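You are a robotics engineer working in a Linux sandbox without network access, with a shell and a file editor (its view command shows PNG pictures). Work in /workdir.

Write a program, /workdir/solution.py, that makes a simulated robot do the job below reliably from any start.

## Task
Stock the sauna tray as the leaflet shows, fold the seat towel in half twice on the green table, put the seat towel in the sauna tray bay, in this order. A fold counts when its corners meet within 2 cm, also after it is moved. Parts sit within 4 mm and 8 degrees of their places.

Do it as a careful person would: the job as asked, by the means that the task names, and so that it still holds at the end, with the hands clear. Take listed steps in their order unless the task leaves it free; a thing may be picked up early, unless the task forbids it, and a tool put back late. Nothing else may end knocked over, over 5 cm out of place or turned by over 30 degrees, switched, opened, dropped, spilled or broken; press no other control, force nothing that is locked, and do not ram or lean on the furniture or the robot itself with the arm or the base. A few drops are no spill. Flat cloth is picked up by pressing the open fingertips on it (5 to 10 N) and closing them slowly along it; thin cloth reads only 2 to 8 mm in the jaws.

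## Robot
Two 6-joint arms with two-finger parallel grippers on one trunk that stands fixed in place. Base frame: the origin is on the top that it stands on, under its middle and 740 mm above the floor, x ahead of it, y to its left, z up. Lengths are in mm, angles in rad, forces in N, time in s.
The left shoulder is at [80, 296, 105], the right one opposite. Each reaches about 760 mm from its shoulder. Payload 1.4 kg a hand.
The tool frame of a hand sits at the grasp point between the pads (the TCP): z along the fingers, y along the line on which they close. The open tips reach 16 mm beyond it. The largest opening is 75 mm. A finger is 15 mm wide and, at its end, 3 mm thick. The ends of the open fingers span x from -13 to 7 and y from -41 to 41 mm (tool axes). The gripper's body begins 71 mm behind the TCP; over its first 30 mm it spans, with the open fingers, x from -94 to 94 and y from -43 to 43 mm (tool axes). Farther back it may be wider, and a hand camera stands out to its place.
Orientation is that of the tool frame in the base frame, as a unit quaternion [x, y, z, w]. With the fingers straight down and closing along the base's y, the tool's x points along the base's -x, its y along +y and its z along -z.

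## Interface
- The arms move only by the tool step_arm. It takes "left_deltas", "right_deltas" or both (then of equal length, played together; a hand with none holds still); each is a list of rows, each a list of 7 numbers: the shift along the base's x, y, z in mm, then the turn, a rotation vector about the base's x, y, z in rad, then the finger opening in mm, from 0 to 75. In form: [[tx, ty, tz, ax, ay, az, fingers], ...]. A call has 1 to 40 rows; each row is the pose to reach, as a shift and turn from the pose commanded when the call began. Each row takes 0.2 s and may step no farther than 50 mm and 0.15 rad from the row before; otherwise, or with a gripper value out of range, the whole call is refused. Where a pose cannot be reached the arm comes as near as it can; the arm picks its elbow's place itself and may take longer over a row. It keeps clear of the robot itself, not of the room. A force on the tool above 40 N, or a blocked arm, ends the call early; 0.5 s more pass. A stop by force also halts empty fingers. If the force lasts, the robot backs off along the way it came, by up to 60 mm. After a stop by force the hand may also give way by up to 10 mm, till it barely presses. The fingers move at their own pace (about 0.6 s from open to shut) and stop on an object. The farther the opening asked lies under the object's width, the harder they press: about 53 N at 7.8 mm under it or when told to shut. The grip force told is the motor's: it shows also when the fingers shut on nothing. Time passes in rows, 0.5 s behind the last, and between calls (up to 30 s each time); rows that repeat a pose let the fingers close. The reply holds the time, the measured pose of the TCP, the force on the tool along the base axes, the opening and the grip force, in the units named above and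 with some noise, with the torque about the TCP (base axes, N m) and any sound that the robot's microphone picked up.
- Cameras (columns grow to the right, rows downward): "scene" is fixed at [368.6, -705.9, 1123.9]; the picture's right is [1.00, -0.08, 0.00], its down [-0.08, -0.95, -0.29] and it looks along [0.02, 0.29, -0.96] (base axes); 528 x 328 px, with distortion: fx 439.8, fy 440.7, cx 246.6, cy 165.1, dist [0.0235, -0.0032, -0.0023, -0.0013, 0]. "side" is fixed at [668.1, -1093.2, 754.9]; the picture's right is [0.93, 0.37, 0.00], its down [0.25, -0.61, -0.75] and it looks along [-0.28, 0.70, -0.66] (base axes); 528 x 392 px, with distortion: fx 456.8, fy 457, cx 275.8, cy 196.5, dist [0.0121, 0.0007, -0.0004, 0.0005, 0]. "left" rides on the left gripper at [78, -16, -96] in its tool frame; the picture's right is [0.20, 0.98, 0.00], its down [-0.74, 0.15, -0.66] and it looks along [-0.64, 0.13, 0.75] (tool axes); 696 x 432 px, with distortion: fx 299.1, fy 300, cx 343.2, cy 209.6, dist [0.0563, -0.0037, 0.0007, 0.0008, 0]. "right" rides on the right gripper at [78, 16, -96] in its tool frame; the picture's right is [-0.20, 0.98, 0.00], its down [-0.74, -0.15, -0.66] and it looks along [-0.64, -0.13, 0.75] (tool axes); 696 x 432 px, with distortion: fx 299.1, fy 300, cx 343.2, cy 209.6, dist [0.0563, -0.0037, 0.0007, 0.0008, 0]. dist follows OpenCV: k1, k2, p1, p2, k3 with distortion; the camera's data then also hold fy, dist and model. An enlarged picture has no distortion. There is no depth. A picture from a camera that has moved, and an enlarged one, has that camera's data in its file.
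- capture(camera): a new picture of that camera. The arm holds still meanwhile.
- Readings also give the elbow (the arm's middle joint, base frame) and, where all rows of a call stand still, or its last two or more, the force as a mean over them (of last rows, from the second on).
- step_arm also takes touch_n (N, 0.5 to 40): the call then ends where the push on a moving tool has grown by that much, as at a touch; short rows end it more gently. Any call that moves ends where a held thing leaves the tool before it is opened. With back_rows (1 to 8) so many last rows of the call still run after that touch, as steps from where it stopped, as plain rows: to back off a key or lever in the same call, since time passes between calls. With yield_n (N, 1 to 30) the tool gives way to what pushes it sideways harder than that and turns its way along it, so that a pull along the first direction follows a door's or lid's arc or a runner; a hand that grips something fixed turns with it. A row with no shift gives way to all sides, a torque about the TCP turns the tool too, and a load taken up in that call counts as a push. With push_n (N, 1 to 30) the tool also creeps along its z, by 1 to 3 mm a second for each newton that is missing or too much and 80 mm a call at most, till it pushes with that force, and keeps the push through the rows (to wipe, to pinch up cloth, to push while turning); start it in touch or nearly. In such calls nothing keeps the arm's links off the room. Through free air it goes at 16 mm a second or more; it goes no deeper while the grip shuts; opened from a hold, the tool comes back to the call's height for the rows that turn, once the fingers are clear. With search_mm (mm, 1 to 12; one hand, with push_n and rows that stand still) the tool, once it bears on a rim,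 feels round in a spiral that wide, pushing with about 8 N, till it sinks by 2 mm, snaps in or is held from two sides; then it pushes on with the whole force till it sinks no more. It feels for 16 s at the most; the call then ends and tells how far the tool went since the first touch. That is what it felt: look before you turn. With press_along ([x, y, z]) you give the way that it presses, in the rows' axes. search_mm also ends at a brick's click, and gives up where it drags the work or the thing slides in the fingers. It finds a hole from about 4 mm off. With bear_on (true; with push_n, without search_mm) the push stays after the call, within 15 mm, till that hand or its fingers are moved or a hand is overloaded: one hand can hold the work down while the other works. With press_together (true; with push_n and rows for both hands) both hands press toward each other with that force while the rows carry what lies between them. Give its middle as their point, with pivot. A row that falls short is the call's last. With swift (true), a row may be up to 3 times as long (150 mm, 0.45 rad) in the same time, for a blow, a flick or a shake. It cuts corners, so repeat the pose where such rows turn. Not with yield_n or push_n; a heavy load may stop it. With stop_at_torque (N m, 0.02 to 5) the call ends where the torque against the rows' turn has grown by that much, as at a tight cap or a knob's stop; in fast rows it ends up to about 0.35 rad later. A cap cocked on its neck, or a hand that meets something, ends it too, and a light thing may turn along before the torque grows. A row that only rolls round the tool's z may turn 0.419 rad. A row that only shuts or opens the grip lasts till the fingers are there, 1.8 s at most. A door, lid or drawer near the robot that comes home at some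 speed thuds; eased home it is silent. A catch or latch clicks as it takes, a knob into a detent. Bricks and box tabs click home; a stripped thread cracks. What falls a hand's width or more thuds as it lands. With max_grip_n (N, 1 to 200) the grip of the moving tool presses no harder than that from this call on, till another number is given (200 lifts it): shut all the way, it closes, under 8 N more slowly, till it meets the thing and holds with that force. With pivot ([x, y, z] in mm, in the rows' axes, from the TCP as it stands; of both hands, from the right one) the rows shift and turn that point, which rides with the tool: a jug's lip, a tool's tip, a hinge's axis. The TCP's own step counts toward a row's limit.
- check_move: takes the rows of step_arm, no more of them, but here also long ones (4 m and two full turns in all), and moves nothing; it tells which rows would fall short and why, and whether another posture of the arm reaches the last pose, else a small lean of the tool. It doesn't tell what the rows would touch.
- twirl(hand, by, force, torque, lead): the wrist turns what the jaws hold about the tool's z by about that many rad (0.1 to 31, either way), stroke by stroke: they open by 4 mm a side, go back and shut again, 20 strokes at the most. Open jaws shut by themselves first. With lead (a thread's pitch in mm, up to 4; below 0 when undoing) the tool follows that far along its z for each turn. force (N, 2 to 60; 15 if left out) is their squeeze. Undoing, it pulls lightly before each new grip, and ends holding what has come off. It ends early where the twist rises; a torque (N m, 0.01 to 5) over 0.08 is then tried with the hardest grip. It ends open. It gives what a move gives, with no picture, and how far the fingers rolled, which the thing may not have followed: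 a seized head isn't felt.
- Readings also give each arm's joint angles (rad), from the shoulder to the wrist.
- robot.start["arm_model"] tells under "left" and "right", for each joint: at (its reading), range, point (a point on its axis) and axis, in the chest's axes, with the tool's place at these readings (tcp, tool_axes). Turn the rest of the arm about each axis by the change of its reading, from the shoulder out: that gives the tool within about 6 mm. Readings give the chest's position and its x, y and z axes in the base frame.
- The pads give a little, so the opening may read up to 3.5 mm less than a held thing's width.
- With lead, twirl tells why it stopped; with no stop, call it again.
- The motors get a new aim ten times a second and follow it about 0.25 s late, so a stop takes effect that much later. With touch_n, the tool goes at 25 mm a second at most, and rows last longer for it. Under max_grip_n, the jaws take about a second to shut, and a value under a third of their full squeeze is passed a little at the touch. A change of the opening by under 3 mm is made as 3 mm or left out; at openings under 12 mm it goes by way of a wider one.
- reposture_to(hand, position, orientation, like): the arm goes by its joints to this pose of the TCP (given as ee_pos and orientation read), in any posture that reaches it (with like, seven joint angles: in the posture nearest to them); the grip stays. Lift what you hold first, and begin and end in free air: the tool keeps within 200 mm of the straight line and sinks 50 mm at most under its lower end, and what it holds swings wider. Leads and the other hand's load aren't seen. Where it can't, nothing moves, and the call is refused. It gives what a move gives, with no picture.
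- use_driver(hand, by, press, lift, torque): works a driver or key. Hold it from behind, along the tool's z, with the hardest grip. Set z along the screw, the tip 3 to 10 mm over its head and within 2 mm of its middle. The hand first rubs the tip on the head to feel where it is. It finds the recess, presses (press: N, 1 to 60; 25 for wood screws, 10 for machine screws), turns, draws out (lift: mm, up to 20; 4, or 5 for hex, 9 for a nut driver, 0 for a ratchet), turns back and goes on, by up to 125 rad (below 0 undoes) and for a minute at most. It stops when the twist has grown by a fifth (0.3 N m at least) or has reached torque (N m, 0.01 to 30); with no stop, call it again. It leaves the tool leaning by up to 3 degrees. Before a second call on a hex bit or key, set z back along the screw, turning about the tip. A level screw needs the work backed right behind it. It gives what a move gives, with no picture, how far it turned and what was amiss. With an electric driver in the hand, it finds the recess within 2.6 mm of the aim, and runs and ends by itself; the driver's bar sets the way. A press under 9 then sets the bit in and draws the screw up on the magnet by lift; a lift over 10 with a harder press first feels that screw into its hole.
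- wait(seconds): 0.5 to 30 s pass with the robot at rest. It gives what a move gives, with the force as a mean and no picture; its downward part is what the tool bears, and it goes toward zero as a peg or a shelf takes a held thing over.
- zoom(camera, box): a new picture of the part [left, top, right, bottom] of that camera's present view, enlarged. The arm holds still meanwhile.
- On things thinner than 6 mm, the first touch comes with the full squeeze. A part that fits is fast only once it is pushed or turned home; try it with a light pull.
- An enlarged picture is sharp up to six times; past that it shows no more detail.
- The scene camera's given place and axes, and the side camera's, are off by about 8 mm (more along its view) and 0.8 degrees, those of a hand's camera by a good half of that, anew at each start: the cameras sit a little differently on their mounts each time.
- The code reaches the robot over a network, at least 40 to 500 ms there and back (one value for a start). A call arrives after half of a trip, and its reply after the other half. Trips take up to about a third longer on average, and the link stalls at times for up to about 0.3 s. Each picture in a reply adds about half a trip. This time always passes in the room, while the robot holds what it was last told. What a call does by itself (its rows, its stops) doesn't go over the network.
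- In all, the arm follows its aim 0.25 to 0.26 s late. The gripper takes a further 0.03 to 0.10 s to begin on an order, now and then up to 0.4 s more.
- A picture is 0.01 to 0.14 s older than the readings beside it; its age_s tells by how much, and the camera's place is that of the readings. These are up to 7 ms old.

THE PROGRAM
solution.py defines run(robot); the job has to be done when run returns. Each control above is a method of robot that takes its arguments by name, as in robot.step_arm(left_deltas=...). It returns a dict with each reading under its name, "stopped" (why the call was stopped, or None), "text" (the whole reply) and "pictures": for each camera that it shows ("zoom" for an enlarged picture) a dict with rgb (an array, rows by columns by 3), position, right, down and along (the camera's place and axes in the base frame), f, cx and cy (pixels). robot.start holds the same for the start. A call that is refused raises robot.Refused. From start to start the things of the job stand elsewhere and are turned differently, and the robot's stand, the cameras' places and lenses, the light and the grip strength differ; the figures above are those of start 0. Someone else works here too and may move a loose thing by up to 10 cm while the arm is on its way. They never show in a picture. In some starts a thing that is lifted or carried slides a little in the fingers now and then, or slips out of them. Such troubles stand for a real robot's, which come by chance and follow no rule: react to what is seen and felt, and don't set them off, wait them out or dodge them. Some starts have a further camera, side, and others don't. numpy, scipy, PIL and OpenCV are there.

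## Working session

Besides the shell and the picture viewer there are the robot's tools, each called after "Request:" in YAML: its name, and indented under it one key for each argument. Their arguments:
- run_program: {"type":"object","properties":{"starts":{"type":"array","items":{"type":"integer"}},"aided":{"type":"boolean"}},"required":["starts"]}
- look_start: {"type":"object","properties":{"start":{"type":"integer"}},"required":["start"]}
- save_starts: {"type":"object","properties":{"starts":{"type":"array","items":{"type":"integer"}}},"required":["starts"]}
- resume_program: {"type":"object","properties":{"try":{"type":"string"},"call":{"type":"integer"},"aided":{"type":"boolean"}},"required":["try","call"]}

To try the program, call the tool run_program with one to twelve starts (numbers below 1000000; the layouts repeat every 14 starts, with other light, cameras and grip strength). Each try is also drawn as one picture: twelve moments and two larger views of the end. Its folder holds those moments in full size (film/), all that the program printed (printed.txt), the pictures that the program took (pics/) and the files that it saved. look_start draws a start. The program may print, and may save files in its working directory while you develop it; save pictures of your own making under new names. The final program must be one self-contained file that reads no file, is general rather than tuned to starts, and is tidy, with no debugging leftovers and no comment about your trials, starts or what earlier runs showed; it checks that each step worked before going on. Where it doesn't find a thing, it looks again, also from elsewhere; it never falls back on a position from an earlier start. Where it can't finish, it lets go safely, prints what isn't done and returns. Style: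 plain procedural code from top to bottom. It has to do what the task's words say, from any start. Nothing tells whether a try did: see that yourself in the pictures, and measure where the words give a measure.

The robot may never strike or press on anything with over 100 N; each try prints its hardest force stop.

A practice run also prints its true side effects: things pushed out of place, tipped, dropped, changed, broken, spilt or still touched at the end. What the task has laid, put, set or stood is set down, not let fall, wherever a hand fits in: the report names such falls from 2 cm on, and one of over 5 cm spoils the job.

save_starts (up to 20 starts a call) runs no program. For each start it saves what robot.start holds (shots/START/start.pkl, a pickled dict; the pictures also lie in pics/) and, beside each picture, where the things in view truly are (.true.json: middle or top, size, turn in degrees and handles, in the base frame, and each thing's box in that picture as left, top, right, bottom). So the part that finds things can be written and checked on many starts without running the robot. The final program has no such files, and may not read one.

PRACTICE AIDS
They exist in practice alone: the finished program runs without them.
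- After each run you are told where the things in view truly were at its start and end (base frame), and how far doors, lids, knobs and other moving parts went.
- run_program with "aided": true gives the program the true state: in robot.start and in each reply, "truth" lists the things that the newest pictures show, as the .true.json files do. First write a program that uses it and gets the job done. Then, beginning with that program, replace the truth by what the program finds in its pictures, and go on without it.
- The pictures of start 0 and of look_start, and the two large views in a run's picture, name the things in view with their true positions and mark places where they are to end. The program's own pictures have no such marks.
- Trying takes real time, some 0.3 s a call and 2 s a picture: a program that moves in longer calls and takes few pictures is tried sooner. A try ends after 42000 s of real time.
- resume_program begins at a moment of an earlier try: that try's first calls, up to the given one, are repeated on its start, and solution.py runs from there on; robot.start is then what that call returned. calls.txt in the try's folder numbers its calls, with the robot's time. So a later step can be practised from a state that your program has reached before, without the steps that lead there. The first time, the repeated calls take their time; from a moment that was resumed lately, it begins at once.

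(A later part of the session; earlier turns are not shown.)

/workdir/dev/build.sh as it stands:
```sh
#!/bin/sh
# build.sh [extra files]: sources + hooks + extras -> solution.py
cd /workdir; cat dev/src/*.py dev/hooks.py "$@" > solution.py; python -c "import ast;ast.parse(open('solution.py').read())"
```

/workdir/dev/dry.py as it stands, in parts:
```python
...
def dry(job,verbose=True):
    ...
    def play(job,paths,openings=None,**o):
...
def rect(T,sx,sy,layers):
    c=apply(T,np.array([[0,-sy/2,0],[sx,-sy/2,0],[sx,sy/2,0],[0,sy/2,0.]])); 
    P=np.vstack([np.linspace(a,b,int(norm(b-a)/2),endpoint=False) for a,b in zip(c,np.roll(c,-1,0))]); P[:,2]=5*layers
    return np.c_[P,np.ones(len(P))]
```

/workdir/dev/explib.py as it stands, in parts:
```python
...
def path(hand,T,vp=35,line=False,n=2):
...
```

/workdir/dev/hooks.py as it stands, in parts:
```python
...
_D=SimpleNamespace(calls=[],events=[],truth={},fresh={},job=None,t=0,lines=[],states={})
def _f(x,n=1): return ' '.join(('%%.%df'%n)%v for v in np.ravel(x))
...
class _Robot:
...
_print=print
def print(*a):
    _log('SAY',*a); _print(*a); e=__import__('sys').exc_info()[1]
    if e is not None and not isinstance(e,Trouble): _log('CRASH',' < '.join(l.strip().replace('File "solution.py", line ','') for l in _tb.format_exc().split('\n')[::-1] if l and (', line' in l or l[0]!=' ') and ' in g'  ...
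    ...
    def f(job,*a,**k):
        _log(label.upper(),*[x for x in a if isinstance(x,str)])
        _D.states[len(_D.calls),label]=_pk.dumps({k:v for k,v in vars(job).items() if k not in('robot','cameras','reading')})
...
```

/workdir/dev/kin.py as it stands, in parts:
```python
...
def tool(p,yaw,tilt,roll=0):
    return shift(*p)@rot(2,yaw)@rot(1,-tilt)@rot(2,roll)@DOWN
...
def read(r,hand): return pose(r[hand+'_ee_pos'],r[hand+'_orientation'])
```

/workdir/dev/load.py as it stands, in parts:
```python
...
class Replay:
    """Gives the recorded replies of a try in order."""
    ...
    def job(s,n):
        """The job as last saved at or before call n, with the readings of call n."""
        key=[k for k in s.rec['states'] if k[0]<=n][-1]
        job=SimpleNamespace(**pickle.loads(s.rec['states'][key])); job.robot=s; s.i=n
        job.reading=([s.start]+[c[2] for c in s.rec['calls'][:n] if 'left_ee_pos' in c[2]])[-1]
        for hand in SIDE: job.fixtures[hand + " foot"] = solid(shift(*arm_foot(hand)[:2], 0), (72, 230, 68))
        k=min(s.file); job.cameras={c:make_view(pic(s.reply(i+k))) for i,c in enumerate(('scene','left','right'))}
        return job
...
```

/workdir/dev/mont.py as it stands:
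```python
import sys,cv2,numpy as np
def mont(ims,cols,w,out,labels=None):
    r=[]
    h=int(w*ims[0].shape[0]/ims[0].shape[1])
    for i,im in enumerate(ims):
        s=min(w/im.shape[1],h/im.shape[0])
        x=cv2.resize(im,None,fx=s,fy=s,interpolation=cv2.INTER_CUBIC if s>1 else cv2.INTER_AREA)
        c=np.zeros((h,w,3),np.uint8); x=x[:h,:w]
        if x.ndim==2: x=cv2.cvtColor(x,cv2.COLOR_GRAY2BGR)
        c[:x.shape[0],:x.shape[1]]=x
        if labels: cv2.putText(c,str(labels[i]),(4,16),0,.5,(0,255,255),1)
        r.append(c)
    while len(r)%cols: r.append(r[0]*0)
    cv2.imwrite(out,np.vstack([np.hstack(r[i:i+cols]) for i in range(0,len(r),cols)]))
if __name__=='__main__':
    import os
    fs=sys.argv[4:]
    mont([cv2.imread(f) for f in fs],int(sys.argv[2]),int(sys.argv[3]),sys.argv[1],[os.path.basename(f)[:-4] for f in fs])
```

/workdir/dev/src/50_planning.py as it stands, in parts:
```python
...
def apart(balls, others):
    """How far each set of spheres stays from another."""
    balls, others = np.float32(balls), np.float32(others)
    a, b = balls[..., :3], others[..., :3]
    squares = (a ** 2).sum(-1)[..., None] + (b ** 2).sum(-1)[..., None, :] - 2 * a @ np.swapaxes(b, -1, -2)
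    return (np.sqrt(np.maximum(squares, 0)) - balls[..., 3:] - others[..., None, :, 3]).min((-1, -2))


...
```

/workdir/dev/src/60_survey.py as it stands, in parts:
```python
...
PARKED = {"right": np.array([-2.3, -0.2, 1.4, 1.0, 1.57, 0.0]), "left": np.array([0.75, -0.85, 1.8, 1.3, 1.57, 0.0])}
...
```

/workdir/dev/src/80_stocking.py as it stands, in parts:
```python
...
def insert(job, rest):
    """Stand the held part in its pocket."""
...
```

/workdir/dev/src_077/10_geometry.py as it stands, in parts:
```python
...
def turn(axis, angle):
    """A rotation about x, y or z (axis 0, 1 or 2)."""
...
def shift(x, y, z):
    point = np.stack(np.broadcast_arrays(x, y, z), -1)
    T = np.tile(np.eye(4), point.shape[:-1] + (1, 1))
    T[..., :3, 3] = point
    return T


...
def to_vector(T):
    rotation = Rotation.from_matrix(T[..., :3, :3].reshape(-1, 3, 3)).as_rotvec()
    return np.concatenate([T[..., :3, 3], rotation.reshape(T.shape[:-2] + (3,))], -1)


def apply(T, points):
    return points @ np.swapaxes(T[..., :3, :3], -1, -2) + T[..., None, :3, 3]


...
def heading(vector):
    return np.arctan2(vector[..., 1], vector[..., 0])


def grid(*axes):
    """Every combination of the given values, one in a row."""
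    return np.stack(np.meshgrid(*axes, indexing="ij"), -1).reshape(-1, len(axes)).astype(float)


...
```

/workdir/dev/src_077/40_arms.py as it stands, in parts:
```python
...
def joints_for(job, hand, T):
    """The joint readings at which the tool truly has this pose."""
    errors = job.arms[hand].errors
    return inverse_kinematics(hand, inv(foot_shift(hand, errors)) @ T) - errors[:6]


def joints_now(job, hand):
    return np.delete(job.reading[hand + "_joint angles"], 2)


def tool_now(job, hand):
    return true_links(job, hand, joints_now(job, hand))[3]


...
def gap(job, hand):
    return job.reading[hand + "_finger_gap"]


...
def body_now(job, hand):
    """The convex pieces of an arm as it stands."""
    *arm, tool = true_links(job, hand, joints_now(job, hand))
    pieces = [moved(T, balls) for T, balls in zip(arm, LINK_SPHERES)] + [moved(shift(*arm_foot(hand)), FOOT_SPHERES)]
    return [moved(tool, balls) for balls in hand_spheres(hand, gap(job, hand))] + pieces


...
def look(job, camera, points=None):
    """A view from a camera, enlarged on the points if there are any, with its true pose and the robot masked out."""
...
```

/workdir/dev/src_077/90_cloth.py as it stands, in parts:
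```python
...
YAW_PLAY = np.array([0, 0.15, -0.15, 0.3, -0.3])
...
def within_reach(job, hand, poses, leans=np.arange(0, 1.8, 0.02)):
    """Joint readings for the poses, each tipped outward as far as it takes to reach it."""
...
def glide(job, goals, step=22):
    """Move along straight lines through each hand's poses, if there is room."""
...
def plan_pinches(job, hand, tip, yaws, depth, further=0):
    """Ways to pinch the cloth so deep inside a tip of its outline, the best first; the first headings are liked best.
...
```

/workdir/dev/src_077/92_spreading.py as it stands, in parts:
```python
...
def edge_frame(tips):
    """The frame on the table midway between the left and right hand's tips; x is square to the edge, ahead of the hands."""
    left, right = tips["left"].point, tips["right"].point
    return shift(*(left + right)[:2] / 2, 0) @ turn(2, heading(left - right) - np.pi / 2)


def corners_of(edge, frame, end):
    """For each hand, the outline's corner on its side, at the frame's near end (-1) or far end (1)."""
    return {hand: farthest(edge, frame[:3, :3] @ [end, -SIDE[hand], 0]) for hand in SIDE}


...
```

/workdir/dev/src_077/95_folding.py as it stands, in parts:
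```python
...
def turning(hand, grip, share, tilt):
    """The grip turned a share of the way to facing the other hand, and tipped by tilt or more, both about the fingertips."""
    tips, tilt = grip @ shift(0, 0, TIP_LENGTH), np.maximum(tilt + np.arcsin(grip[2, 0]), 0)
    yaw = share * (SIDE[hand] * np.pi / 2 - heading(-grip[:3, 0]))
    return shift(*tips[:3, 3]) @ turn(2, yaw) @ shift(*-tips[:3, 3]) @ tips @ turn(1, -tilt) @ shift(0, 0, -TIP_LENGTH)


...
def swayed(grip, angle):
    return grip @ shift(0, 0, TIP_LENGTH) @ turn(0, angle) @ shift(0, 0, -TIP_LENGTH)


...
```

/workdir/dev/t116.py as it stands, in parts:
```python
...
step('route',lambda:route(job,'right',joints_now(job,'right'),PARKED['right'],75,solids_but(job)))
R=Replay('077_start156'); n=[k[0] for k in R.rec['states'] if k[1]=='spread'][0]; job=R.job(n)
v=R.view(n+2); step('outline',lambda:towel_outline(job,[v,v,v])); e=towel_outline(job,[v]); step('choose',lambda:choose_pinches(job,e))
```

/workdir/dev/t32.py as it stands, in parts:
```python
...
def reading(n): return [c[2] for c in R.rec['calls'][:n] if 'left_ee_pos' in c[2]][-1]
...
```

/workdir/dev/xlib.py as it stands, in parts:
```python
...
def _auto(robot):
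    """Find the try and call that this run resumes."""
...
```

```bash
cd /workdir && cat > dev/t119.py <<'EOF'
exec(open('/workdir/dev/dry.py').read())
import copy
R=Replay('077_start163'); job=R.job(801); dry(job,False); job.dry_gap=5
print([k for k in job.fixtures], to_vector(inv(job.fixtures['wall'].inverse)), job.fixtures['wall'].half)
for yaw in (-0.3,-0.42,-0.55):
  print('yaw',yaw)
  for y in (-90,-105,-120,-135,-150):
    row=[]
    for x in (110,125,140,155,170):
        B=shift(x,y,0)@turn(2,yaw)
        edge=rect(B,335,190,2); edge[:,:3]+=B[:3,1]*95
        near,far=corners_of(edge,B,-1),corners_of(edge,B,1); s=''
        for h,w in (('left',-2.45),('right',np.pi/2)):
            try:
                p=plan_pinches(job,h,near[h],yaw+w+YAW_PLAY,36,21)[0]; s+='%s%5.1f(%4.1f) '%(h[0],p.score,p.yaw-yaw-w)
            except Trouble: s+=h[0]+'  --        '
        row.append(s)
    print(y,' | '.join(row))
EOF
python dev/t119.py
```

```text
['left foot', 'right foot', 'trunk', 'mast', 'wall', 'leaflet'] [563.27 368.63 900.     0.     0.    -0.78] [2000.  200. 1000.]
yaw -0.3
-90 l  6.0( 0.0) r  4.8( 0.0)  | l  6.0( 0.0) r  6.0( 0.0)  | l  6.0( 0.0) r  6.0( 0.0)  | l  6.0( 0.0) r  6.0( 0.0)  | l  6.0( 0.0) r  6.0( 0.0) 
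-105 l  6.0( 0.0) r  6.0( 0.0)  | l  6.0( 0.0) r  6.0( 0.0)  | l  6.0( 0.0) r  6.0( 0.0)  | l  6.0( 0.0) r  6.0( 0.0)  | l  6.0( 0.0) r  6.0( 0.0) 
-120 l  6.0( 0.0) r  6.0( 0.0)  | l  6.0( 0.0) r  6.0( 0.0)  | l  6.0( 0.0) r  6.0( 0.0)  | l  6.0( 0.0) r  6.0( 0.0)  | l  6.0( 0.0) r  6.0( 0.0) 
-135 l  6.0( 0.0) r  6.0( 0.0)  | l  6.0( 0.0) r  6.0( 0.0)  | l  6.0( 0.0) r  6.0( 0.0)  | l  6.0( 0.0) r  6.0( 0.0)  | l  6.0( 0.0) r  6.0( 0.0) 
-150 l  6.0( 0.0) r  3.3(-0.1)  | l  6.0( 0.0) r  4.6( 0.0)  | l  6.0( 0.0) r  6.0( 0.0)  | l  6.0( 0.0) r  6.0( 0.0)  | l  6.0( 0.0) r  6.0( 0.0) 
yaw -0.42
-90 l  6.0( 0.0) r  6.0( 0.0)  | l  6.0( 0.0) r  6.0( 0.0)  | l  6.0( 0.0) r  6.0( 0.0)  | l  6.0( 0.0) r  6.0( 0.0)  | l  6.0( 0.0) r  6.0( 0.0) 
-105 l  6.0( 0.0) r  6.0( 0.0)  | l  6.0( 0.0) r  6.0( 0.0)  | l  6.0( 0.0) r  6.0( 0.0)  | l  6.0( 0.0) r  6.0( 0.0)  | l  6.0( 0.0) r  6.0( 0.0) 
-120 l  6.0( 0.0) r  6.0( 0.0)  | l  6.0( 0.0) r  6.0( 0.0)  | l  6.0( 0.0) r  6.0( 0.0)  | l  6.0( 0.0) r  6.0( 0.0)  | l  6.0( 0.0) r  6.0( 0.0) 
-135 l  6.0( 0.0) r  6.0( 0.0)  | l  6.0( 0.0) r  6.0( 0.0)  | l  6.0( 0.0) r  6.0( 0.0)  | l  6.0( 0.0) r  6.0( 0.0)  | l  6.0( 0.0) r  6.0( 0.0) 
-150 l  6.0( 0.0) r  4.6(-0.1)  | l  6.0( 0.0) r  5.0( 0.0)  | l  6.0( 0.0) r  6.0( 0.0)  | l  6.0( 0.0) r  6.0( 0.0)  | l  6.0( 0.0) r  6.0( 0.0) 
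yaw -0.55
-90 l  6.0( 0.0) r  6.0( 0.0)  | l  6.0( 0.0) r  6.0( 0.0)  | l  6.0( 0.0) r  6.0( 0.0)  | l  6.0( 0.0) r  6.0( 0.0)  | l  6.0( 0.0) r  6.0( 0.0) 
-105 l  6.0( 0.0) r  6.0( 0.0)  | l  6.0( 0.0) r  6.0( 0.0)  | l  6.0( 0.0) r  6.0( 0.0)  | l  6.0( 0.0) r  6.0( 0.0)  | l  6.0( 0.0) r  6.0( 0.0) 
-120 l  6.0( 0.0) r  6.0( 0.0)  | l  6.0( 0.0) r  6.0( 0.0)  | l  6.0( 0.0) r  6.0( 0.0)  | l  6.0( 0.0) r  6.0( 0.0)  | l  6.0( 0.0) r  6.0( 0.0) 
-135 l  6.0( 0.0) r  6.0( 0.0)  | l  6.0( 0.0) r  6.0( 0.0)  | l  6.0( 0.0) r  6.0( 0.0)  | l  6.0( 0.0) r  6.0( 0.0)  | l  6.0( 0.0) r  6.0( 0.0) 
-150 l  6.0( 0.0) r  4.6(-0.1)  | l  6.0( 0.0) r  6.0( 0.0)  | l  6.0( 0.0) r  6.0( 0.0)  | l  6.0( 0.0) r  6.0( 0.0)  | l  6.0( 0.0) r  6.0( 0.0) 
```

```bash
cd /workdir && grep -v "  locate\|  held\| fit " runs/077_start163/log.txt | awk '$1>=795 && $1<=830' | cut -c1-180 | head -60
```

```text
795 t1797   step l 4 d -19.3 -5.9 6.1 at 132 -159 46 F -1 3 0 gap 44.2 0.1  
795 t1797   step r 4 d -3.4 -18.8 6.1 at 432 -269 43 F 2 0 0 gap 44.0 0.1  
796 t1799   step l 6 d -11.2 9.3 68.4 at 121 -150 111 F -0 2 -0 gap 44.2 0.1  
796 t1799   step r 6 d -3.8 -7.0 71.6 at 427 -275 115 F -1 0 0 gap 44.0 0.0  
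796 t1799 INSPECT_FOLD
797 t1803   step l 14 d 44.9 350.3 174.0 at 164 204 290 F 1 -1 -1 gap 44.2 0.1  
798 t1808   step r 20 d -380.1 -390.8 148.9 at 47 -665 262 F -0 -2 2 gap 44.0 0.0  
799 t1810   step r 8 d -215.4 108.9 69.0 at -169 -556 330 F 0 -1 -0 gap 44.0 0.1  
801 t1810  outline s801 545 TRUE 137 -152 13 | 445 -264 5 | 435 -267 3 | 126 -148 3 open 0.52
801 t1810  corner 202 46 square 83 runs [220 220] true#0 err 65.2 198.1 -3.0
801 t1810  corner 135 -141 square 95 runs [218 220] true#0 err -2.4 11.3 -3.0
801 t1810  corner 519 -79 square 83 runs [220 220] true#1 err 73.8 185.1 5.0
801 t1810  corner 454 -266 square 91 runs [220 218] true#1 err 8.9 -1.7 5.0
801 t1810 SIDES 340 343 199 198
801 t1810 STACK fold1 top-bottom near 12 1 10 far 8 7 2
801 t1810 SECOND_FOLD
801 t1810 TAKE_TIP left
802 t1817   step l 20 d 42.0 -164.9 -137.7 at 206 37 151 F 0 0 1 gap 75.0 0.0  
803 t1818   step l 2 d -8.1 -16.0 -19.0 at 199 21 132 F 0 1 -1 gap 75.0 0.0  
804 t1820   step l 3 d -0.4 -1.3 -60.1 at 197 20 72 F 0 0 1 gap 75.0 0.2  
805 t1820  outline l805 398 TRUE 137 -152 13 | 445 -264 5 | 435 -267 3 | 126 -148 3 open 0.52
805 t1820 CLOSER
805 t1820  corner 193 37 square 89 runs [112  86] true#3 err 66.7 184.6 7.0
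805 t1820 PINCH
806 t1822   step l 4 d -5.1 -9.7 -32.0 at 194 9 39 F -0 1 0 gap 56.0 0.0  
807 t1824   step l 1 d -1.8 0.3 1.7 at 192 9 39 F 0 0 -0 gap 56.0 0.1  
808 t1826   step l 8 d 0.0 0.0 0.0 at 192 9 27 F -1 0 8 gap 56.0 0.0 {'push_n': 7} 
809 t1828   step l 4 d 0.0 0.0 0.0 at 193 9 27 F -1 2 7 gap 56.0 0.1 {'push_n': 7} 
810 t1832   step l 11 d 5.4 -15.3 2.1 at 199 -7 30 F -2 2 8 gap 15.0 0.1 {'push_n': 7} 
811 t1833   step l 3 d 1.6 -4.4 1.6 at 203 -14 31 F -0 1 5 gap 4.8 50.3 {'max_grip_n': 200} 
811 t1833 PINCHED left 4.8 3.8 -3.9 1.2 yaw -160 lean 18
812 t1833 TOOK left []  gap 4.8
813 t1837   step l 11 d 3.9 7.0 0.6 at 208 -8 32 F -0 0 0 gap 4.6 49.6  
813 t1837 TAKE_TIP right
813 t1837 FREE_HANDS
813 t1837 RELEASE left
814 t1839   step l 3 d 0.0 0.0 0.0 at 207 -8 32 F 1 -1 1 gap 39.6 0.1  
815 t1841   step l 6 d -0.6 1.2 75.4 at 203 -0 101 F -1 -0 -1 gap 39.6 0.2  
815 t1841 RELEASE right
816 t1846   step l 20 d -36.9 201.0 184.9 at 164 198 289 F 0 0 -0 gap 39.6 0.1  
816 t1846 RELEASE left
816 t1846 RELEASE right
817 t1847   step l 1 d 1.7 3.3 -3.3 at 166 202 286 F -0 1 0 gap 39.6 0.1  
817 t1847 RELEASE left
817 t1847 RELEASE right
817 t1847 RELEASE left
817 t1847 RELEASE right
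817 t1847 SAY Stopped because the right hand has no room to pinch the towel. Not done: the towel is not folded twice; the towel is not laid in the bay.
817 t1847 END cpu 166 rss 501 8
```

```bash
cd /workdir && cat > dev/t120.py <<'EOF'
exec(open('/workdir/dev/dry.py').read())
names=['f0','f1','f2','f3','rail','motor','cam','brk','upper','fore','wrist','foot']
def worst(job):
    L,Rr=body_now(job,'left'),body_now(job,'right')
    d=sorted((float(apart(a,b)),names[i],names[j]) for i,a in enumerate(L) for j,b in enumerate(Rr)); return [(round(x),a,b) for x,a,b in d[:3]]
for name,n0 in (('077_start163',801),('077_start156',450),('077_start159',423),('077_start165',879),('077_start168',612)):
    R=Replay(name); log=open(R.folder+'/log.txt').read().split('\n')
    n=[int(l.split()[0]) for l in log if 'TAKE_TIP right' in l and int(l.split()[0])>n0][0]
    job=R.job(n); dry(job,False)
    cs=[e[2] for e in R.rec['events'] if e[0]=='corner' and e[1]<=n0][-4:]; near={'left':cs[0],'right':cs[1]}
    ahead=heading(edge_frame(near)[:3,0]); T=tool_now(job,'left')
    print(name,near['left'].point,near['right'].point,round(ahead,2),'left',T[:3,3],round(heading(-T[:3,0])-ahead,2),round(np.arcsin(-T[2,0]),2))
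    keep=job.reading
    play(job,{'left':np.array([PARKED['left']])})
    plans=plan_pinches(job,'right',near['right'],ahead+np.pi/2+YAW_PLAY,36,21)
    for p in plans:
        job.reading=keep; play(job,{'right':joints_for(job,'right',shift(0,0,[8])@p.poses[0])},{'right':75})
        print('  ',round(p.yaw-ahead-np.pi/2,2),round(p.score,1),round(np.arcsin(-p.poses[0][2,0]),2),round(job.room),worst(job),joints_now(job,'right')); del job.room
EOF
python dev/t120.py
```

```text
077_start163 [202.17  46.07  10.  ] [ 134.59 -140.71   10.  ] -0.35 left [212.9   12.7   24.13] -2.46 0.31
   0.0 6.0 0.0 18 [(-26, 'wrist', 'wrist'), (0, 'rail', 'motor'), (3, 'motor', 'wrist')] [ 1.1  -0.04  2.28  0.95  1.58 -0.1 ]
   0.15 5.3 0.0 15 [(-18, 'wrist', 'wrist'), (2, 'motor', 'wrist'), (8, 'rail', 'motor')] [ 1.12 -0.07  2.3   0.94  1.58 -0.23]
   -0.15 4.6 0.0 24 [(-33, 'wrist', 'wrist'), (0, 'rail', 'motor'), (2, 'f3', 'rail')] [ 1.07 -0.02  2.26  0.96  1.58  0.02]
   0.3 3.9 0.0 18 [(-9, 'wrist', 'wrist'), (4, 'motor', 'wrist'), (8, 'rail', 'motor')] [ 1.14 -0.09  2.32  0.93  1.58 -0.36]
   -0.3 3.2 0.0 34 [(-39, 'wrist', 'wrist'), (2, 'f3', 'rail'), (4, 'motor', 'wrist')] [ 1.04 -0.    2.24  0.96  1.58  0.14]
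077_start156 [204.01  40.18  10.  ] [ 142.87 -151.22   10.  ] -0.31 left [218.56  13.92  23.48] -2.46 0.31
   0.0 6.0 0.0 17 [(-19, 'wrist', 'wrist'), (7, 'motor', 'wrist'), (9, 'rail', 'motor')] [ 1.16 -0.04  2.27  0.89  1.64 -0.12]
   0.15 5.3 0.0 14 [(-11, 'wrist', 'wrist'), (7, 'motor', 'wrist'), (10, 'rail', 'wrist')] [ 1.18 -0.07  2.29  0.89  1.64 -0.25]
   -0.15 4.6 0.0 23 [(-26, 'wrist', 'wrist'), (7, 'rail', 'motor'), (9, 'motor', 'wrist')] [ 1.13 -0.02  2.25  0.9   1.65  0.  ]
   0.3 3.9 0.0 16 [(-2, 'wrist', 'wrist'), (9, 'motor', 'wrist'), (11, 'rail', 'wrist')] [ 1.2  -0.09  2.32  0.88  1.64 -0.37]
   -0.3 3.2 0.0 33 [(-31, 'wrist', 'wrist'), (9, 'f3', 'rail'), (9, 'rail', 'rail')] [ 1.1  -0.01  2.23  0.91  1.64  0.13]
077_start159 [212.63  71.    10.  ] [ 154.92 -121.88   10.  ] -0.29 left [221.83  40.95  22.83] -2.45 0.31
   0.0 6.0 0.0 32 [(-17, 'wrist', 'wrist'), (4, 'rail', 'motor'), (6, 'motor', 'wrist')] [ 1.17  0.01  2.21  0.85  1.56 -0.06]
   0.15 5.3 0.0 29 [(-9, 'wrist', 'wrist'), (5, 'motor', 'wrist'), (10, 'rail', 'motor')] [ 1.19 -0.02  2.23  0.85  1.56 -0.19]
   -0.15 4.6 0.0 39 [(-25, 'wrist', 'wrist'), (4, 'rail', 'motor'), (6, 'f3', 'rail')] [1.14 0.03 2.19 0.86 1.56 0.06]
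   0.3 3.9 0.0 31 [(-1, 'wrist', 'wrist'), (7, 'motor', 'wrist'), (11, 'rail', 'wrist')] [ 1.21 -0.04  2.26  0.84  1.55 -0.32]
   -0.3 3.2 0.0 48 [(-31, 'wrist', 'wrist'), (7, 'f3', 'rail'), (7, 'motor', 'wrist')] [1.12 0.04 2.17 0.87 1.56 0.18]
077_start165 [200.91  55.76  10.  ] [ 132.   -115.32   10.  ] -0.38 left [211.35  23.17  23.78] -2.44 0.3
   0.0 6.0 0.0 36 [(-18, 'wrist', 'wrist'), (-2, 'rail', 'motor'), (-1, 'motor', 'wrist')] [1.24 0.01 2.2  0.87 1.64 0.08]
   0.15 5.3 0.0 29 [(-9, 'wrist', 'wrist'), (-1, 'motor', 'wrist'), (3, 'rail', 'motor')] [ 1.26 -0.01  2.22  0.86  1.64 -0.05]
   -0.15 4.6 0.0 46 [(-26, 'wrist', 'wrist'), (-1, 'motor', 'wrist'), (0, 'f3', 'rail')] [1.21 0.03 2.19 0.88 1.64 0.2 ]
   0.3 3.9 0.0 25 [(0, 'wrist', 'wrist'), (1, 'motor', 'wrist'), (7, 'rail', 'motor')] [ 1.29 -0.03  2.25  0.85  1.64 -0.17]
   -0.3 3.2 0.0 49 [(-33, 'wrist', 'wrist'), (-1, 'motor', 'wrist'), (4, 'f3', 'rail')] [1.18 0.04 2.17 0.89 1.64 0.32]
077_start168 [192.6   49.75  10.  ] [ 124.74 -130.74   10.  ] -0.36 left [209.11  17.18  24.17] -2.45 0.31
   0.0 6.0 0.0 26 [(-14, 'wrist', 'wrist'), (-4, 'motor', 'wrist'), (-1, 'rail', 'motor')] [ 1.25 -0.02  2.25  0.87  1.63  0.01]
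   0.15 5.3 0.0 19 [(-5, 'wrist', 'wrist'), (-3, 'motor', 'wrist'), (5, 'rail', 'motor')] [ 1.28 -0.04  2.26  0.86  1.63 -0.11]
   -0.15 4.6 0.0 36 [(-23, 'wrist', 'wrist'), (-3, 'rail', 'motor'), (-3, 'motor', 'wrist')] [1.22 0.   2.23 0.88 1.63 0.13]
   0.3 3.9 0.0 15 [(0, 'motor', 'wrist'), (4, 'wrist', 'wrist'), (6, 'rail', 'motor')] [ 1.3  -0.06  2.29  0.86  1.63 -0.24]
   -0.3 3.2 0.0 42 [(-31, 'wrist', 'wrist'), (-2, 'motor', 'wrist'), (-1, 'f3', 'rail')] [1.19 0.01 2.22 0.89 1.62 0.25]
```

```bash
cd /workdir && cat > dev/t121.py <<'EOF'
exec(open('/workdir/dev/dry.py').read())
for name,n0 in (('077_start163',801),('077_start165',879)):
    R=Replay(name); log=open(R.folder+'/log.txt').read().split('\n')
    n=[int(l.split()[0]) for l in log if 'PINCHED left' in l and int(l.split()[0])>n0][0]
    job=R.job(n); dry(job,False); keep=job.reading
    cs=[e[2] for e in R.rec['events'] if e[0]=='corner' and e[1]<=n0][-4:]; near={'left':cs[0],'right':cs[1]}
    ahead=heading(edge_frame(near)[:3,0]); T=tool_now(job,'left'); print(name,'sway',np.arcsin(T[2,1]))
    for share,tilt,sw in ((0.1,0.33,0),(0.1,0.45,0),(0.1,0.55,0),(0.3,0.33,0),(0.3,0.45,0),(0.3,0.55,0),(0,0.33,0.15),(0,0.33,-0.15),(0,0.45,0.15),(0,0.45,-0.15)):
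        job.reading=keep; play(job,{'left':within_reach(job,'left',(shift(0,0,5)@swayed(turning('left',T,share,tilt),sw))[None])},{'left':0}); r=job.room; del job.room
        try:
            p=plan_pinches(job,'right',near['right'],ahead+np.pi/2+YAW_PLAY,36,21)[0]
            print(share,tilt,sw,'left room',round(r),'->',round(p.yaw-ahead-np.pi/2,2),round(p.score,1),round(np.arcsin(-p.poses[0][2,0]),2))
        except Trouble: print(share,tilt,sw,'left room',round(r),'none')
EOF
python dev/t121.py; grep -h "PINCHED" runs/077_start1{56,59,65,68}/log.txt | awk '$5>4' 
```

```text
077_start163 sway 0.3439353973365839
0.1 0.33 0 left room 67 none
0.1 0.45 0 left room 80 -> 0.3 3.1 0.1
0.1 0.55 0 left room 83 -> 0.3 3.1 0.1
0.3 0.33 0 left room 58 none
0.3 0.45 0 left room 69 -> -0.3 -3.8 0.3
0.3 0.55 0 left room 78 -> 0.3 3.1 0.1
0 0.33 0.15 left room 78 none
0 0.33 -0.15 left room 71 -> 0.3 0.8 0.1
0 0.45 0.15 left room 61 -> 0.3 -2.7 0.1
0 0.45 -0.15 left room 83 -> 0.0 3.5 0.1
077_start165 sway 0.3321512676800922
0.1 0.33 0 left room 68 -> 0.15 0.2 0.2
0.1 0.45 0 left room 82 -> 0.0 4.4 0.2
0.1 0.55 0 left room 46 -> 0.0 4.4 0.2
0.3 0.33 0 left room 57 none
0.3 0.45 0 left room 68 -> 0.0 3.9 0.2
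0.3 0.55 0 left room 79 -> 0.0 4.4 0.2
0 0.33 0.15 left room 50 -> 0.0 -1.9 0.3
0 0.33 -0.15 left room 74 -> 0.0 4.4 0.2
0 0.45 0.15 left room 4 -> -0.15 2.2 0.3
0 0.45 -0.15 left room 36 -> 0.15 4.5 0.1
462 t1110 PINCHED left 4.4 3.2 -2.7 0.8 yaw -158 lean 18
476 t1144 PINCHED right 7.2 1.5 6.1 2.1 yaw 50 lean 25
508 t1225 PINCHED right 10.7 2.8 7.1 5.4 yaw -25 lean 37
433 t879 PINCHED left 4.5 3.2 -3.6 -0.5 yaw -157 lean 18
447 t909 PINCHED right 6.7 1.2 3.0 1.9 yaw 87 lean 22
477 t977 PINCHED right 9.5 -3.8 7.1 3.3 yaw 1 lean 37
346 t762 PINCHED left 5.0 5.1 0.5 -3.1 yaw -55 lean 19
393 t878 PINCHED left 8.5 0.3 5.5 8.8 yaw -118 lean 9
492 t1121 PINCHED left 6.3 -0.5 3.5 4.8 yaw -115 lean 9
598 t1377 PINCHED left 5.4 -5.5 -2.2 7.6 yaw 11 lean 9
612 t1406 PINCHED right 5.8 -6.2 0.7 4.0 yaw -55 lean 9
650 t1502 PINCHED left 4.9 -4.3 1.3 3.2 yaw 5 lean 9
663 t1528 PINCHED right 4.3 -1.6 0.9 0.1 yaw -40 lean 9
703 t1630 PINCHED left 4.3 -0.0 1.9 5.1 yaw -119 lean 9
891 t2072 PINCHED left 4.7 2.6 -1.3 0.9 yaw -162 lean 18
905 t2103 PINCHED right 6.3 2.8 6.4 2.5 yaw 62 lean 25
936 t2174 PINCHED right 12.4 -0.3 4.9 1.2 yaw -20 lean 37
402 t803 PINCHED left 6.7 -1.2 2.6 3.7 yaw -19 lean 9
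415 t826 PINCHED right 4.2 -4.2 -0.3 2.5 yaw -3 lean 9
622 t1293 PINCHED left 4.7 2.4 -2.8 0.7 yaw -161 lean 18
637 t1323 PINCHED right 6.0 1.9 5.7 3.5 yaw 64 lean 25
670 t1393 PINCHED right 9.2 1.1 6.1 5.7 yaw -25 lean 37
```

```bash
cd /workdir && python dev/trk.py 077_start156 077_start159 077_start165 077_start168; cat dev/ends.py; python dev/ends.py 077_start156 077_start159 077_start165 077_start168
```

```text
077_start156
450    0  -0  3 |   10   5  3 | -319  -1 15 | -328  -0 10  tip -476 -502 317 gap 44.0 44.5
     seen [-332.  193.] True
463   -1   1  3 |    8   4  4 | -324   6 15 | -332   7 10  tip -476 -502 317 gap 4.4 44.5
     seen [-332.    4.] True
477   -7  -1  3 |    1   3  4 | -304  10 33 | -312  14  8  tip -288  31  9 gap 4.4 7.2
481   -7  -1  3 |    1   3  4 |  -42  10 84 |  -59   7 62  tip  -51  30 55 gap 4.3 6.5
     seen [ 4. -7.] True
483   -7  -1  3 |    1   3  4 |  -27   2 59 |  -44  -2 37  tip  -37  21 30 gap 4.3 6.5
486  -10  -4  3 |   -2   0  4 |  -34  -7 59 |  -51 -12 38  tip  -43  12 30 gap 44.5 6.4
     seen [-1. -8.] True
494   -8  -4  3 |    1   0  5 |   16  -5 12 |    3 -11 20  tip -479 -504 320 gap 44.5 44.4
077_start159
423    0   0  3 |   11   6  4 | -319   4 16 | -328   0 10  tip -514 -492 309 gap 44.5 44.3
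     seen [-329.  194.] True
434   -1  -0  3 |    9   6  4 | -323   8 14 | -332   5 10  tip -514 -492 309 gap 4.5 44.3
439   -2  -1  3 |    7   6  4 | -325   9 13 | -333   6 10  tip -323  17 49 gap 4.3 75.1
     seen [-333.    8.] True
448   -7  -3  3 |    0   3  4 | -301  17 39 | -297  26 17  tip -289  41  8 gap 4.3 6.7
452   -6  -3  3 |    1   3  4 |  -61  22 89 |  -60  28 67  tip  -52  37 53 gap 4.3 6.5
     seen [-3. -5.] True
454   -5  -3  3 |    2   4  3 |  -52  18 67 |  -52  24 44  tip  -43  33 30 gap 4.3 6.5
     seen [-3. -2.] False
464   -5  -2  3 |    3   4  3 |   28  10 12 |   20   7 25  tip -514 -491 311 gap 44.3 43.9
077_start165
879    0  -0  3 |   11   5  8 | -321  -7  5 | -332  -0  3  tip -399 -519 310 gap 43.9 44.3
     seen [-339.  179.] True
892   -1  -0  3 |    9   5  8 | -324  -2  5 | -335   4  4  tip -400 -519 310 gap 4.7 44.3
     seen [-334.    2.] True
906   -8  -4  3 |   -1  -0  9 | -307  14 44 | -302  21 11  tip -289  35  9 gap 4.7 6.3
910   -7  -3  3 |   -1  -0  8 |  -56   6 95 |  -63   9 63  tip  -54  28 55 gap 4.7 5.9
     seen [-2. -8.] True
912   -7  -3  3 |    0  -0  9 |  -47   1 71 |  -53   5 38  tip  -46  23 29 gap 4.7 5.9
915   -7  -3  3 |   -1  -0  9 |  -49   0 71 |  -55   4 38  tip  -47  21 29 gap 43.9 5.9
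     seen [-2. -9.] True
921   14   1  3 |   20   5  8 |   32  -9 15 |   13  -5 32  tip -399 -519 311 gap 43.9 44.3
077_start168
612    0   0  6 |   10  -2 12 | -321  -9 21 | -333   0  3  tip -411 -516 311 gap 44.2 44.3
     seen [-334.  183.] True
623   -2  -1  5 |    8  -3 12 | -324  -4 20 | -336   5  3  tip -412 -516 311 gap 4.7 44.3
     seen [-333.   10.] True
638   -9  -4  5 |    1  -7 12 | -297   8 43 | -308  27  3  tip -286  40 10 gap 4.6 6.0
642   -9  -4  5 |    2  -7 12 |  -46  -3 88 |  -75  13 56  tip  -55  29 53 gap 4.5 5.8
     seen [ 2. -5.] True
644   -8  -4  5 |    2  -7 11 |  -34  -6 67 |  -63   9 34  tip  -44  25 32 gap 4.5 5.8
     seen [ 2. -5.] True
655   -7  -4  3 |    4  -7  8 |    8 -18  7 |   -5 -11 27  tip -417 -515 313 gap 44.3 44.3
# ends.py RUN...: the packet on the table, in the fingers and in the bay
exec(open('/workdir/dev/load.py').read())
ims=[];labs=[]
for name in sys.argv[1:]:
    R=Replay(name); log=open(R.folder+'/log.txt').read().split('\n'); last=lambda k:[int(l.split()[0]) for l in log if k in l][-1]
    for n in (last('STACK fold2')+1,last('TOOK'),last('GRIP'),last('STACK bay')):
        v=R.view(n); im=np.ascontiguousarray(pic(R.reply(n))['rgb'][:,:,::-1]); C=np.array(R.truth(n)['seat towel']['own_corners']); P=project(v,C); dots(im,P,r=2)
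        if v.camera=='scene':
            c=project(v,np.array([R.truth(n)['seat towel']['centre']]))[0]*0.6+0.4*P.mean(0); s=int(125*v.scale); im=cv2.getRectSubPix(im,(int(3.2*s),2*s),tuple(c))
        ims.append(im); labs.append(name[4:]+' %d'%n)
mont(ims,4,420,'/workdir/tmp/m.png',labs)
```

View /workdir/tmp/m.png

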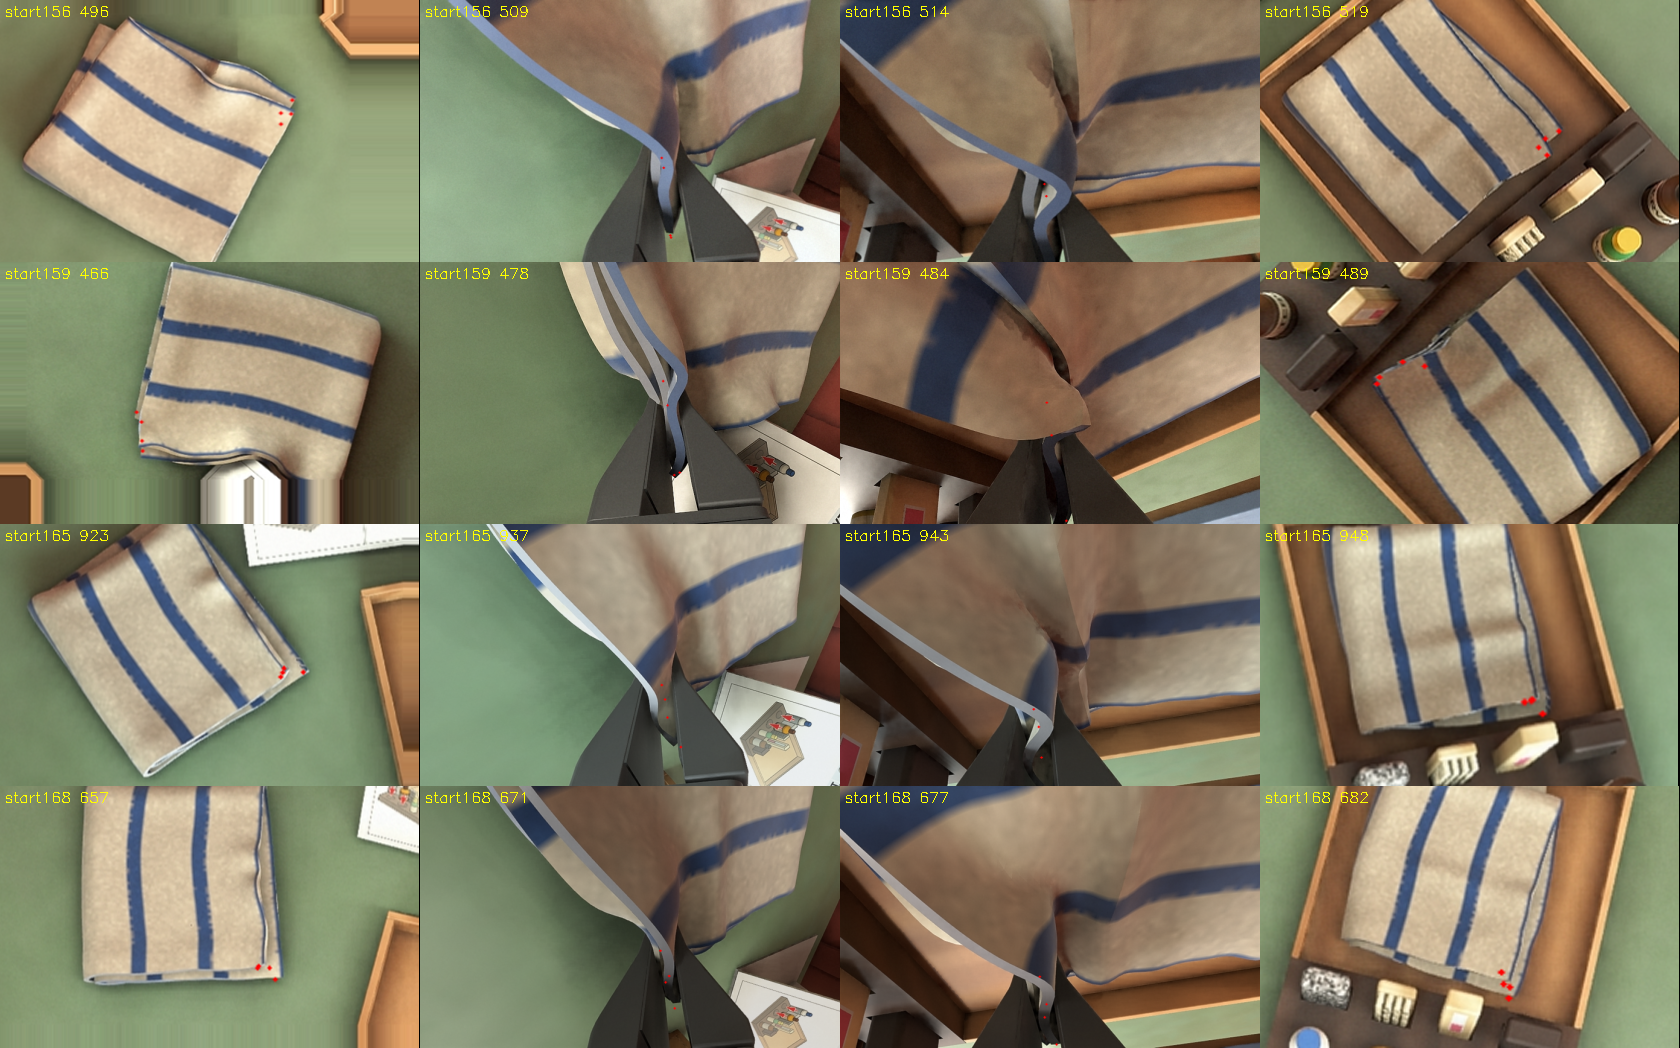

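```bash
cd /workdir && for s in 156 159 165 168; do grep -B4 -A1 "step r 14 d" runs/077_start$s/log.txt | grep -B4 -A1 "step r 14 d.*gap 4[34]" | cut -c1-110 | tail -6; echo; done
cat >> dev/xlib.py <<'EOF'

def _next():
    k=int(open('/workdir/tmp/k').read()); open('/workdir/tmp/k','w').write(str(k+1)); return k
EOF
cat > dev/x11.py <<'EOF'

def _state(job,F,label):
    look(job,'right',tool_now(job,'right')[:3,3]+grid([-70,70],[-70,70],[-25,10])); t=_D.fresh.get('seat towel'); C=np.array(t['own_corners'])
    if not hasattr(_D,'order'):
        o=np.argsort(C[:,2]); lo=o[:2][np.argsort((C[o[:2]]@F[:3,0]))]; _D.order=[*lo,o[3],o[2]]
    c=apply(inv(F),C[_D.order]); T=tool_now(job,'right'); s=-np.sign(T[:3,1]@F[:3,0]); tip=(inv(F)@T@shift(0,s*gap(job,'right')/2,16))[:3,3]
    _print(label,' | '.join('%4.0f %3.0f %2.0f'%tuple(x) for x in c),' tip %4.0f %3.0f %4.1f'%tuple(tip),'F',_f(job.reading['right_force'],0))
def _main(robot):
    job=_auto(robot); k=_next(); tool=tool_now(job,'right')
    out=job.bench[:3,:3]@[np.cos(0.07),np.sin(0.07),0]; F=shift(*(tool@shift(0,0,16))[:2,3],0)@turn(2,heading(out))
    _state(job,F,'start')
    lengths=np.arange(5,76,5.); tip=(tool@shift(0,0,16))[2,3]
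    drops=np.interp(lengths,*[([22,35],[0,19-tip]),([5,15],[0,25-tip]),([5,15],[0,22-tip]),([5,15],[0,28-tip])][k%4])
    P=shift(*np.outer(out[:2],lengths),drops)@tool; op=np.minimum(4+2*lengths,44)
    for a,b in ((0,2),(2,4),(4,6),(6,8),(8,10),(10,12),(12,15)):
        play(job,{'right':within_reach(job,'right',P[a:b])},{'right':op[a:b]}); _state(job,F,'%5d'%lengths[b-1])
    glide(job,{'right':[shift(0,0,30)@P[-1],shift(0,0,30)@P[7]]},14); _state(job,F,'  end')
EOF
echo 0 > tmp/k; sh dev/build.sh dev/xlib.py dev/x11.py
```

```text
486 t1170 CLOSER
486 t1170  corner 444 -262 square 91 runs [190 144] true#1 err -1.2 -8.1 6.0
487 t1173   step r 1 d 0.9 5.4 -0.3 at 412 -229 44 F 2 0 1 gap 6.4 55.7  
488 t1174   step r 1 d 2.3 3.2 2.1 at 412 -226 47 F 1 0 1 gap 6.4 55.7  
489 t1178   step r 14 d 70.2 -26.2 -11.7 at 480 -252 35 F -2 0 1 gap 44.4 0.0  
490 t1180   step r 4 d 2.1 -0.3 50.6 at 482 -251 86 F -2 0 -1 gap 44.4 0.0  

460 t939   step r 4 d -0.7 0.7 50.7 at 498 -192 90 F -2 -0 -0 gap 43.9 0.1  
460 t939 INSPECT_FOLD
461 t943   step l 15 d -336.2 196.8 168.3 at 165 199 286 F -0 -0 1 gap 44.3 0.1  
462 t948   step r 20 d -293.2 -487.1 150.1 at 204 -679 240 F 0 -2 0 gap 43.9 0.1  
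463 t951   step r 14 d -372.6 123.4 92.1 at -168 -556 333 F -1 -1 1 gap 43.9 0.1  
465 t951  outline s465 396 TRUE 494 -213 12 | 468 -212 3 | 459 -216 3 | 485 -214 25 open 0.26

917 t2132   step r 4 d 7.1 1.4 51.8 at 458 -254 89 F -1 0 -0 gap 44.3 0.2  
917 t2132 INSPECT_FOLD
918 t2136   step l 16 d -325.4 252.2 178.4 at 166 201 291 F -0 0 -0 gap 43.9 0.0  
919 t2141   step r 20 d -298.0 -415.2 144.3 at 160 -669 231 F -1 2 -1 gap 44.3 0.1  
920 t2145   step r 14 d -327.9 113.4 101.1 at -167 -556 334 F 1 0 -2 gap 44.3 0.0  
922 t2145  outline s922 374 TRUE 434 -268 32 | 437 -263 3 | 444 -262 8 | 449 -280 15 open 0.28

651 t1354   step r 4 d 2.0 -1.3 51.3 at 459 -253 84 F 1 -0 -0 gap 44.3 0.1  
651 t1354 INSPECT_FOLD
652 t1358   step l 16 d -320.4 266.2 174.1 at 167 198 288 F 0 -0 -0 gap 44.3 0.0  
653 t1363   step r 20 d -299.0 -417.1 146.6 at 163 -671 234 F 0 -2 0 gap 44.3 0.1  
654 t1367   step r 14 d -331.0 115.2 96.9 at -170 -555 330 F -1 -2 1 gap 44.3 0.0  
656 t1367  outline s656 368 TRUE 414 -266 27 | 415 -259 3 | 424 -266 8 | 423 -278 7 open 0.28
```

```bash
cd /workdir && for p in "159 455 460" "165 913 917" "168 646 651"; do set -- $p; awk -v a=$2 -v b=$3 '$1>=a && $1<=b' runs/077_start$1/log.txt | grep step | cut -c1-110; done
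```

```text
455 t930   step l 4 d 16.8 9.1 7.9 at 504 -21 50 F 2 -2 2 gap 44.3 0.1  
456 t932   step l 6 d -3.2 26.1 65.2 at 503 4 117 F -2 0 -0 gap 44.3 0.1  
458 t933   step r 1 d -1.3 2.5 -0.8 at 425 -168 50 F 2 0 2 gap 6.5 41.5  
459 t937   step r 14 d 72.8 -24.3 -9.4 at 498 -194 40 F -2 0 0 gap 43.9 0.3  
460 t939   step r 4 d -0.7 0.7 50.7 at 498 -192 90 F -2 -0 -0 gap 43.9 0.1  
913 t2123   step l 4 d 18.4 6.1 6.5 at 496 -79 46 F -1 2 -1 gap 43.9 0.0  
914 t2125   step l 7 d -6.4 28.3 61.1 at 492 -51 106 F -1 -0 0 gap 43.9 0.1  
916 t2130   step r 14 d 67.8 -34.2 -10.5 at 449 -254 37 F -1 0 1 gap 44.3 0.1  
917 t2132   step r 4 d 7.1 1.4 51.8 at 458 -254 89 F -1 0 -0 gap 44.3 0.2  
646 t1346   step l 6 d -3.1 28.4 62.3 at 487 -66 112 F 1 -1 -1 gap 44.3 0.1  
648 t1348   step r 1 d -0.2 -0.8 -2.4 at 391 -221 45 F 1 0 1 gap 5.8 43.5  
649 t1349   step r 1 d 1.4 1.1 1.6 at 392 -221 46 F -1 -0 0 gap 5.8 43.6  
650 t1352   step r 14 d 68.2 -33.2 -10.2 at 458 -253 35 F -1 -0 -1 gap 44.3 0.4  
651 t1354   step r 4 d 2.0 -1.3 51.3 at 459 -253 84 F 1 -0 -0 gap 44.3 0.1  
```

Request:
resume_program:
  try: "077_start159"
  call: 458
  aided: true

```text
start 159: the program ran to its end; ended at 947 s after 21 calls; force stops 1, the hardest at 42 N; side effects: none; picture: runs/078_start159/film.png
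truly, at the start (base frame, mm): tar shampoo bottle middle [388.0, -264.0, 57.0], turned -25.0 degrees; lotion bottle middle [365.0, -385.0, 52.0], turned -46.0 degrees; birch scent bottle middle [437.0, -216.0, 49.0], turned 81.0 degrees; sauna honey bottle middle [242.0, -450.0, 40.0], turned 152.0 degrees; tar soap bar middle [311.0, -420.0, 35.0], turned -40.0 degrees; sauna sand timer middle [450.0, -310.0, 9.0], turned -46.0 degrees; nail brush middle [344.0, -304.0, 43.0], turned 30.0 degrees; pumice stone middle [219.0, -338.0, 38.0], turned 52.0 degrees; seat towel middle [266.0, -129.0, 20.0], its own corners [[229.0, -116.0, 3.0], [138.0, -130.0, 7.0], [237.0, -246.0, 4.0], [341.0, -3.0, 3.0]], 28% lying open; green table top [375.0, -191.0, 0.0], turned -45.0 degrees; sauna tray bay top [541.0, -463.0, 5.0], turned -45.0 degrees; sauna tray middle [502.0, -502.0, 15.0], turned -45.0 degrees
truly, at the end (base frame, mm): tar shampoo bottle middle [465.0, -675.0, 63.0], turned -55.0 degrees; lotion bottle middle [331.0, -538.0, 58.0], turned -76.0 degrees; birch scent bottle middle [420.0, -629.0, 55.0], turned -174.0 degrees; sauna honey bottle middle [376.0, -586.0, 46.0], turned -163.0 degrees; tar soap bar middle [506.0, -627.0, 41.0], turned -45.0 degrees; sauna sand timer middle [460.0, -582.0, 71.0], turned -45.0 degrees; nail brush middle [418.0, -541.0, 49.0], turned -46.0 degrees; pumice stone middle [374.0, -496.0, 44.0], turned -44.0 degrees; seat towel middle [423.0, -106.0, 14.0], its own corners [[494.0, -213.0, 12.0], [468.0, -212.0, 3.0], [458.0, -216.0, 3.0], [486.0, -213.0, 26.0]], 26% lying open; green table top [375.0, -191.0, 0.0], turned -45.0 degrees; sauna tray bay top [541.0, -463.0, 5.0], turned -45.0 degrees; leaflet middle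 [696.0, -217.0, 133.0], turned -48.0 degrees; sauna tray middle [502.0, -502.0, 15.0], turned -45.0 degrees
resuming 077_start159 (np.float64(0.42426406871192457), 458)
start   41 -36  3 |   48 -29  3 |   -7 -17 65 |   -7 -11 42  tip   -3   1 29.0 F 1 -1 1
   10   41 -36  3 |   48 -29  3 |   12 -20 65 |   -7  -8 43  tip   -3   3 29.2 F -2 -1 -0
   20   41 -36  3 |   48 -29  3 |   35 -20 62 |   22 -13 66  tip    1   5 30.5 F -2 0 -0
   30   41 -36  3 |   48 -29  3 |   43 -19 56 |   39 -16 59  tip    9   6 24.4 F -0 -0 -0
   40   41 -36  3 |   49 -29  3 |   53 -19 49 |   50 -17 53  tip   19   6 20.1 F -2 -0 -0
   50   41 -36  3 |   48 -29  3 |   62 -20 41 |   58 -21 45  tip   29   7 20.9 F -2 -0 -0
   60   41 -36  3 |   49 -29  3 |   74 -22 13 |   66 -23 27  tip   39   7 21.3 F -1 0 -0
   75   41 -36  3 |   48 -29  3 |   74 -22 12 |   68 -24 25  tip   53   6 20.1 F -2 -0 -1
  end   41 -36  3 |   49 -29  3 |   74 -22 12 |   67 -24 26  tip   19   4 48.3 F 3 1 0
479 t946 END cpu 1 rss 201 8
```

```bash
cd /workdir; cat > dev/lastpics.py <<'EOF'
# lastpics.py cols width count RUN...: the last pictures of runs
import sys,glob,cv2
sys.path.insert(0,'/workdir/dev')
from mont import mont
c,w,n=map(int,sys.argv[1:4]); fs=[f for r in sys.argv[4:] for f in sorted(glob.glob('/workdir/runs/%s/pics/*.png'%r),key=lambda f:int(f.split('/')[-1].split('_')[0]))[-n:]]
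mont([cv2.imread(f) for f in fs],c,w,'/workdir/tmp/m.png',[f.split('/')[-3][:3]+' '+f.split('/')[-1][:-4] for f in fs])
EOF
python dev/lastpics.py 3 500 9 078_start159
```

```text
(no output)
```

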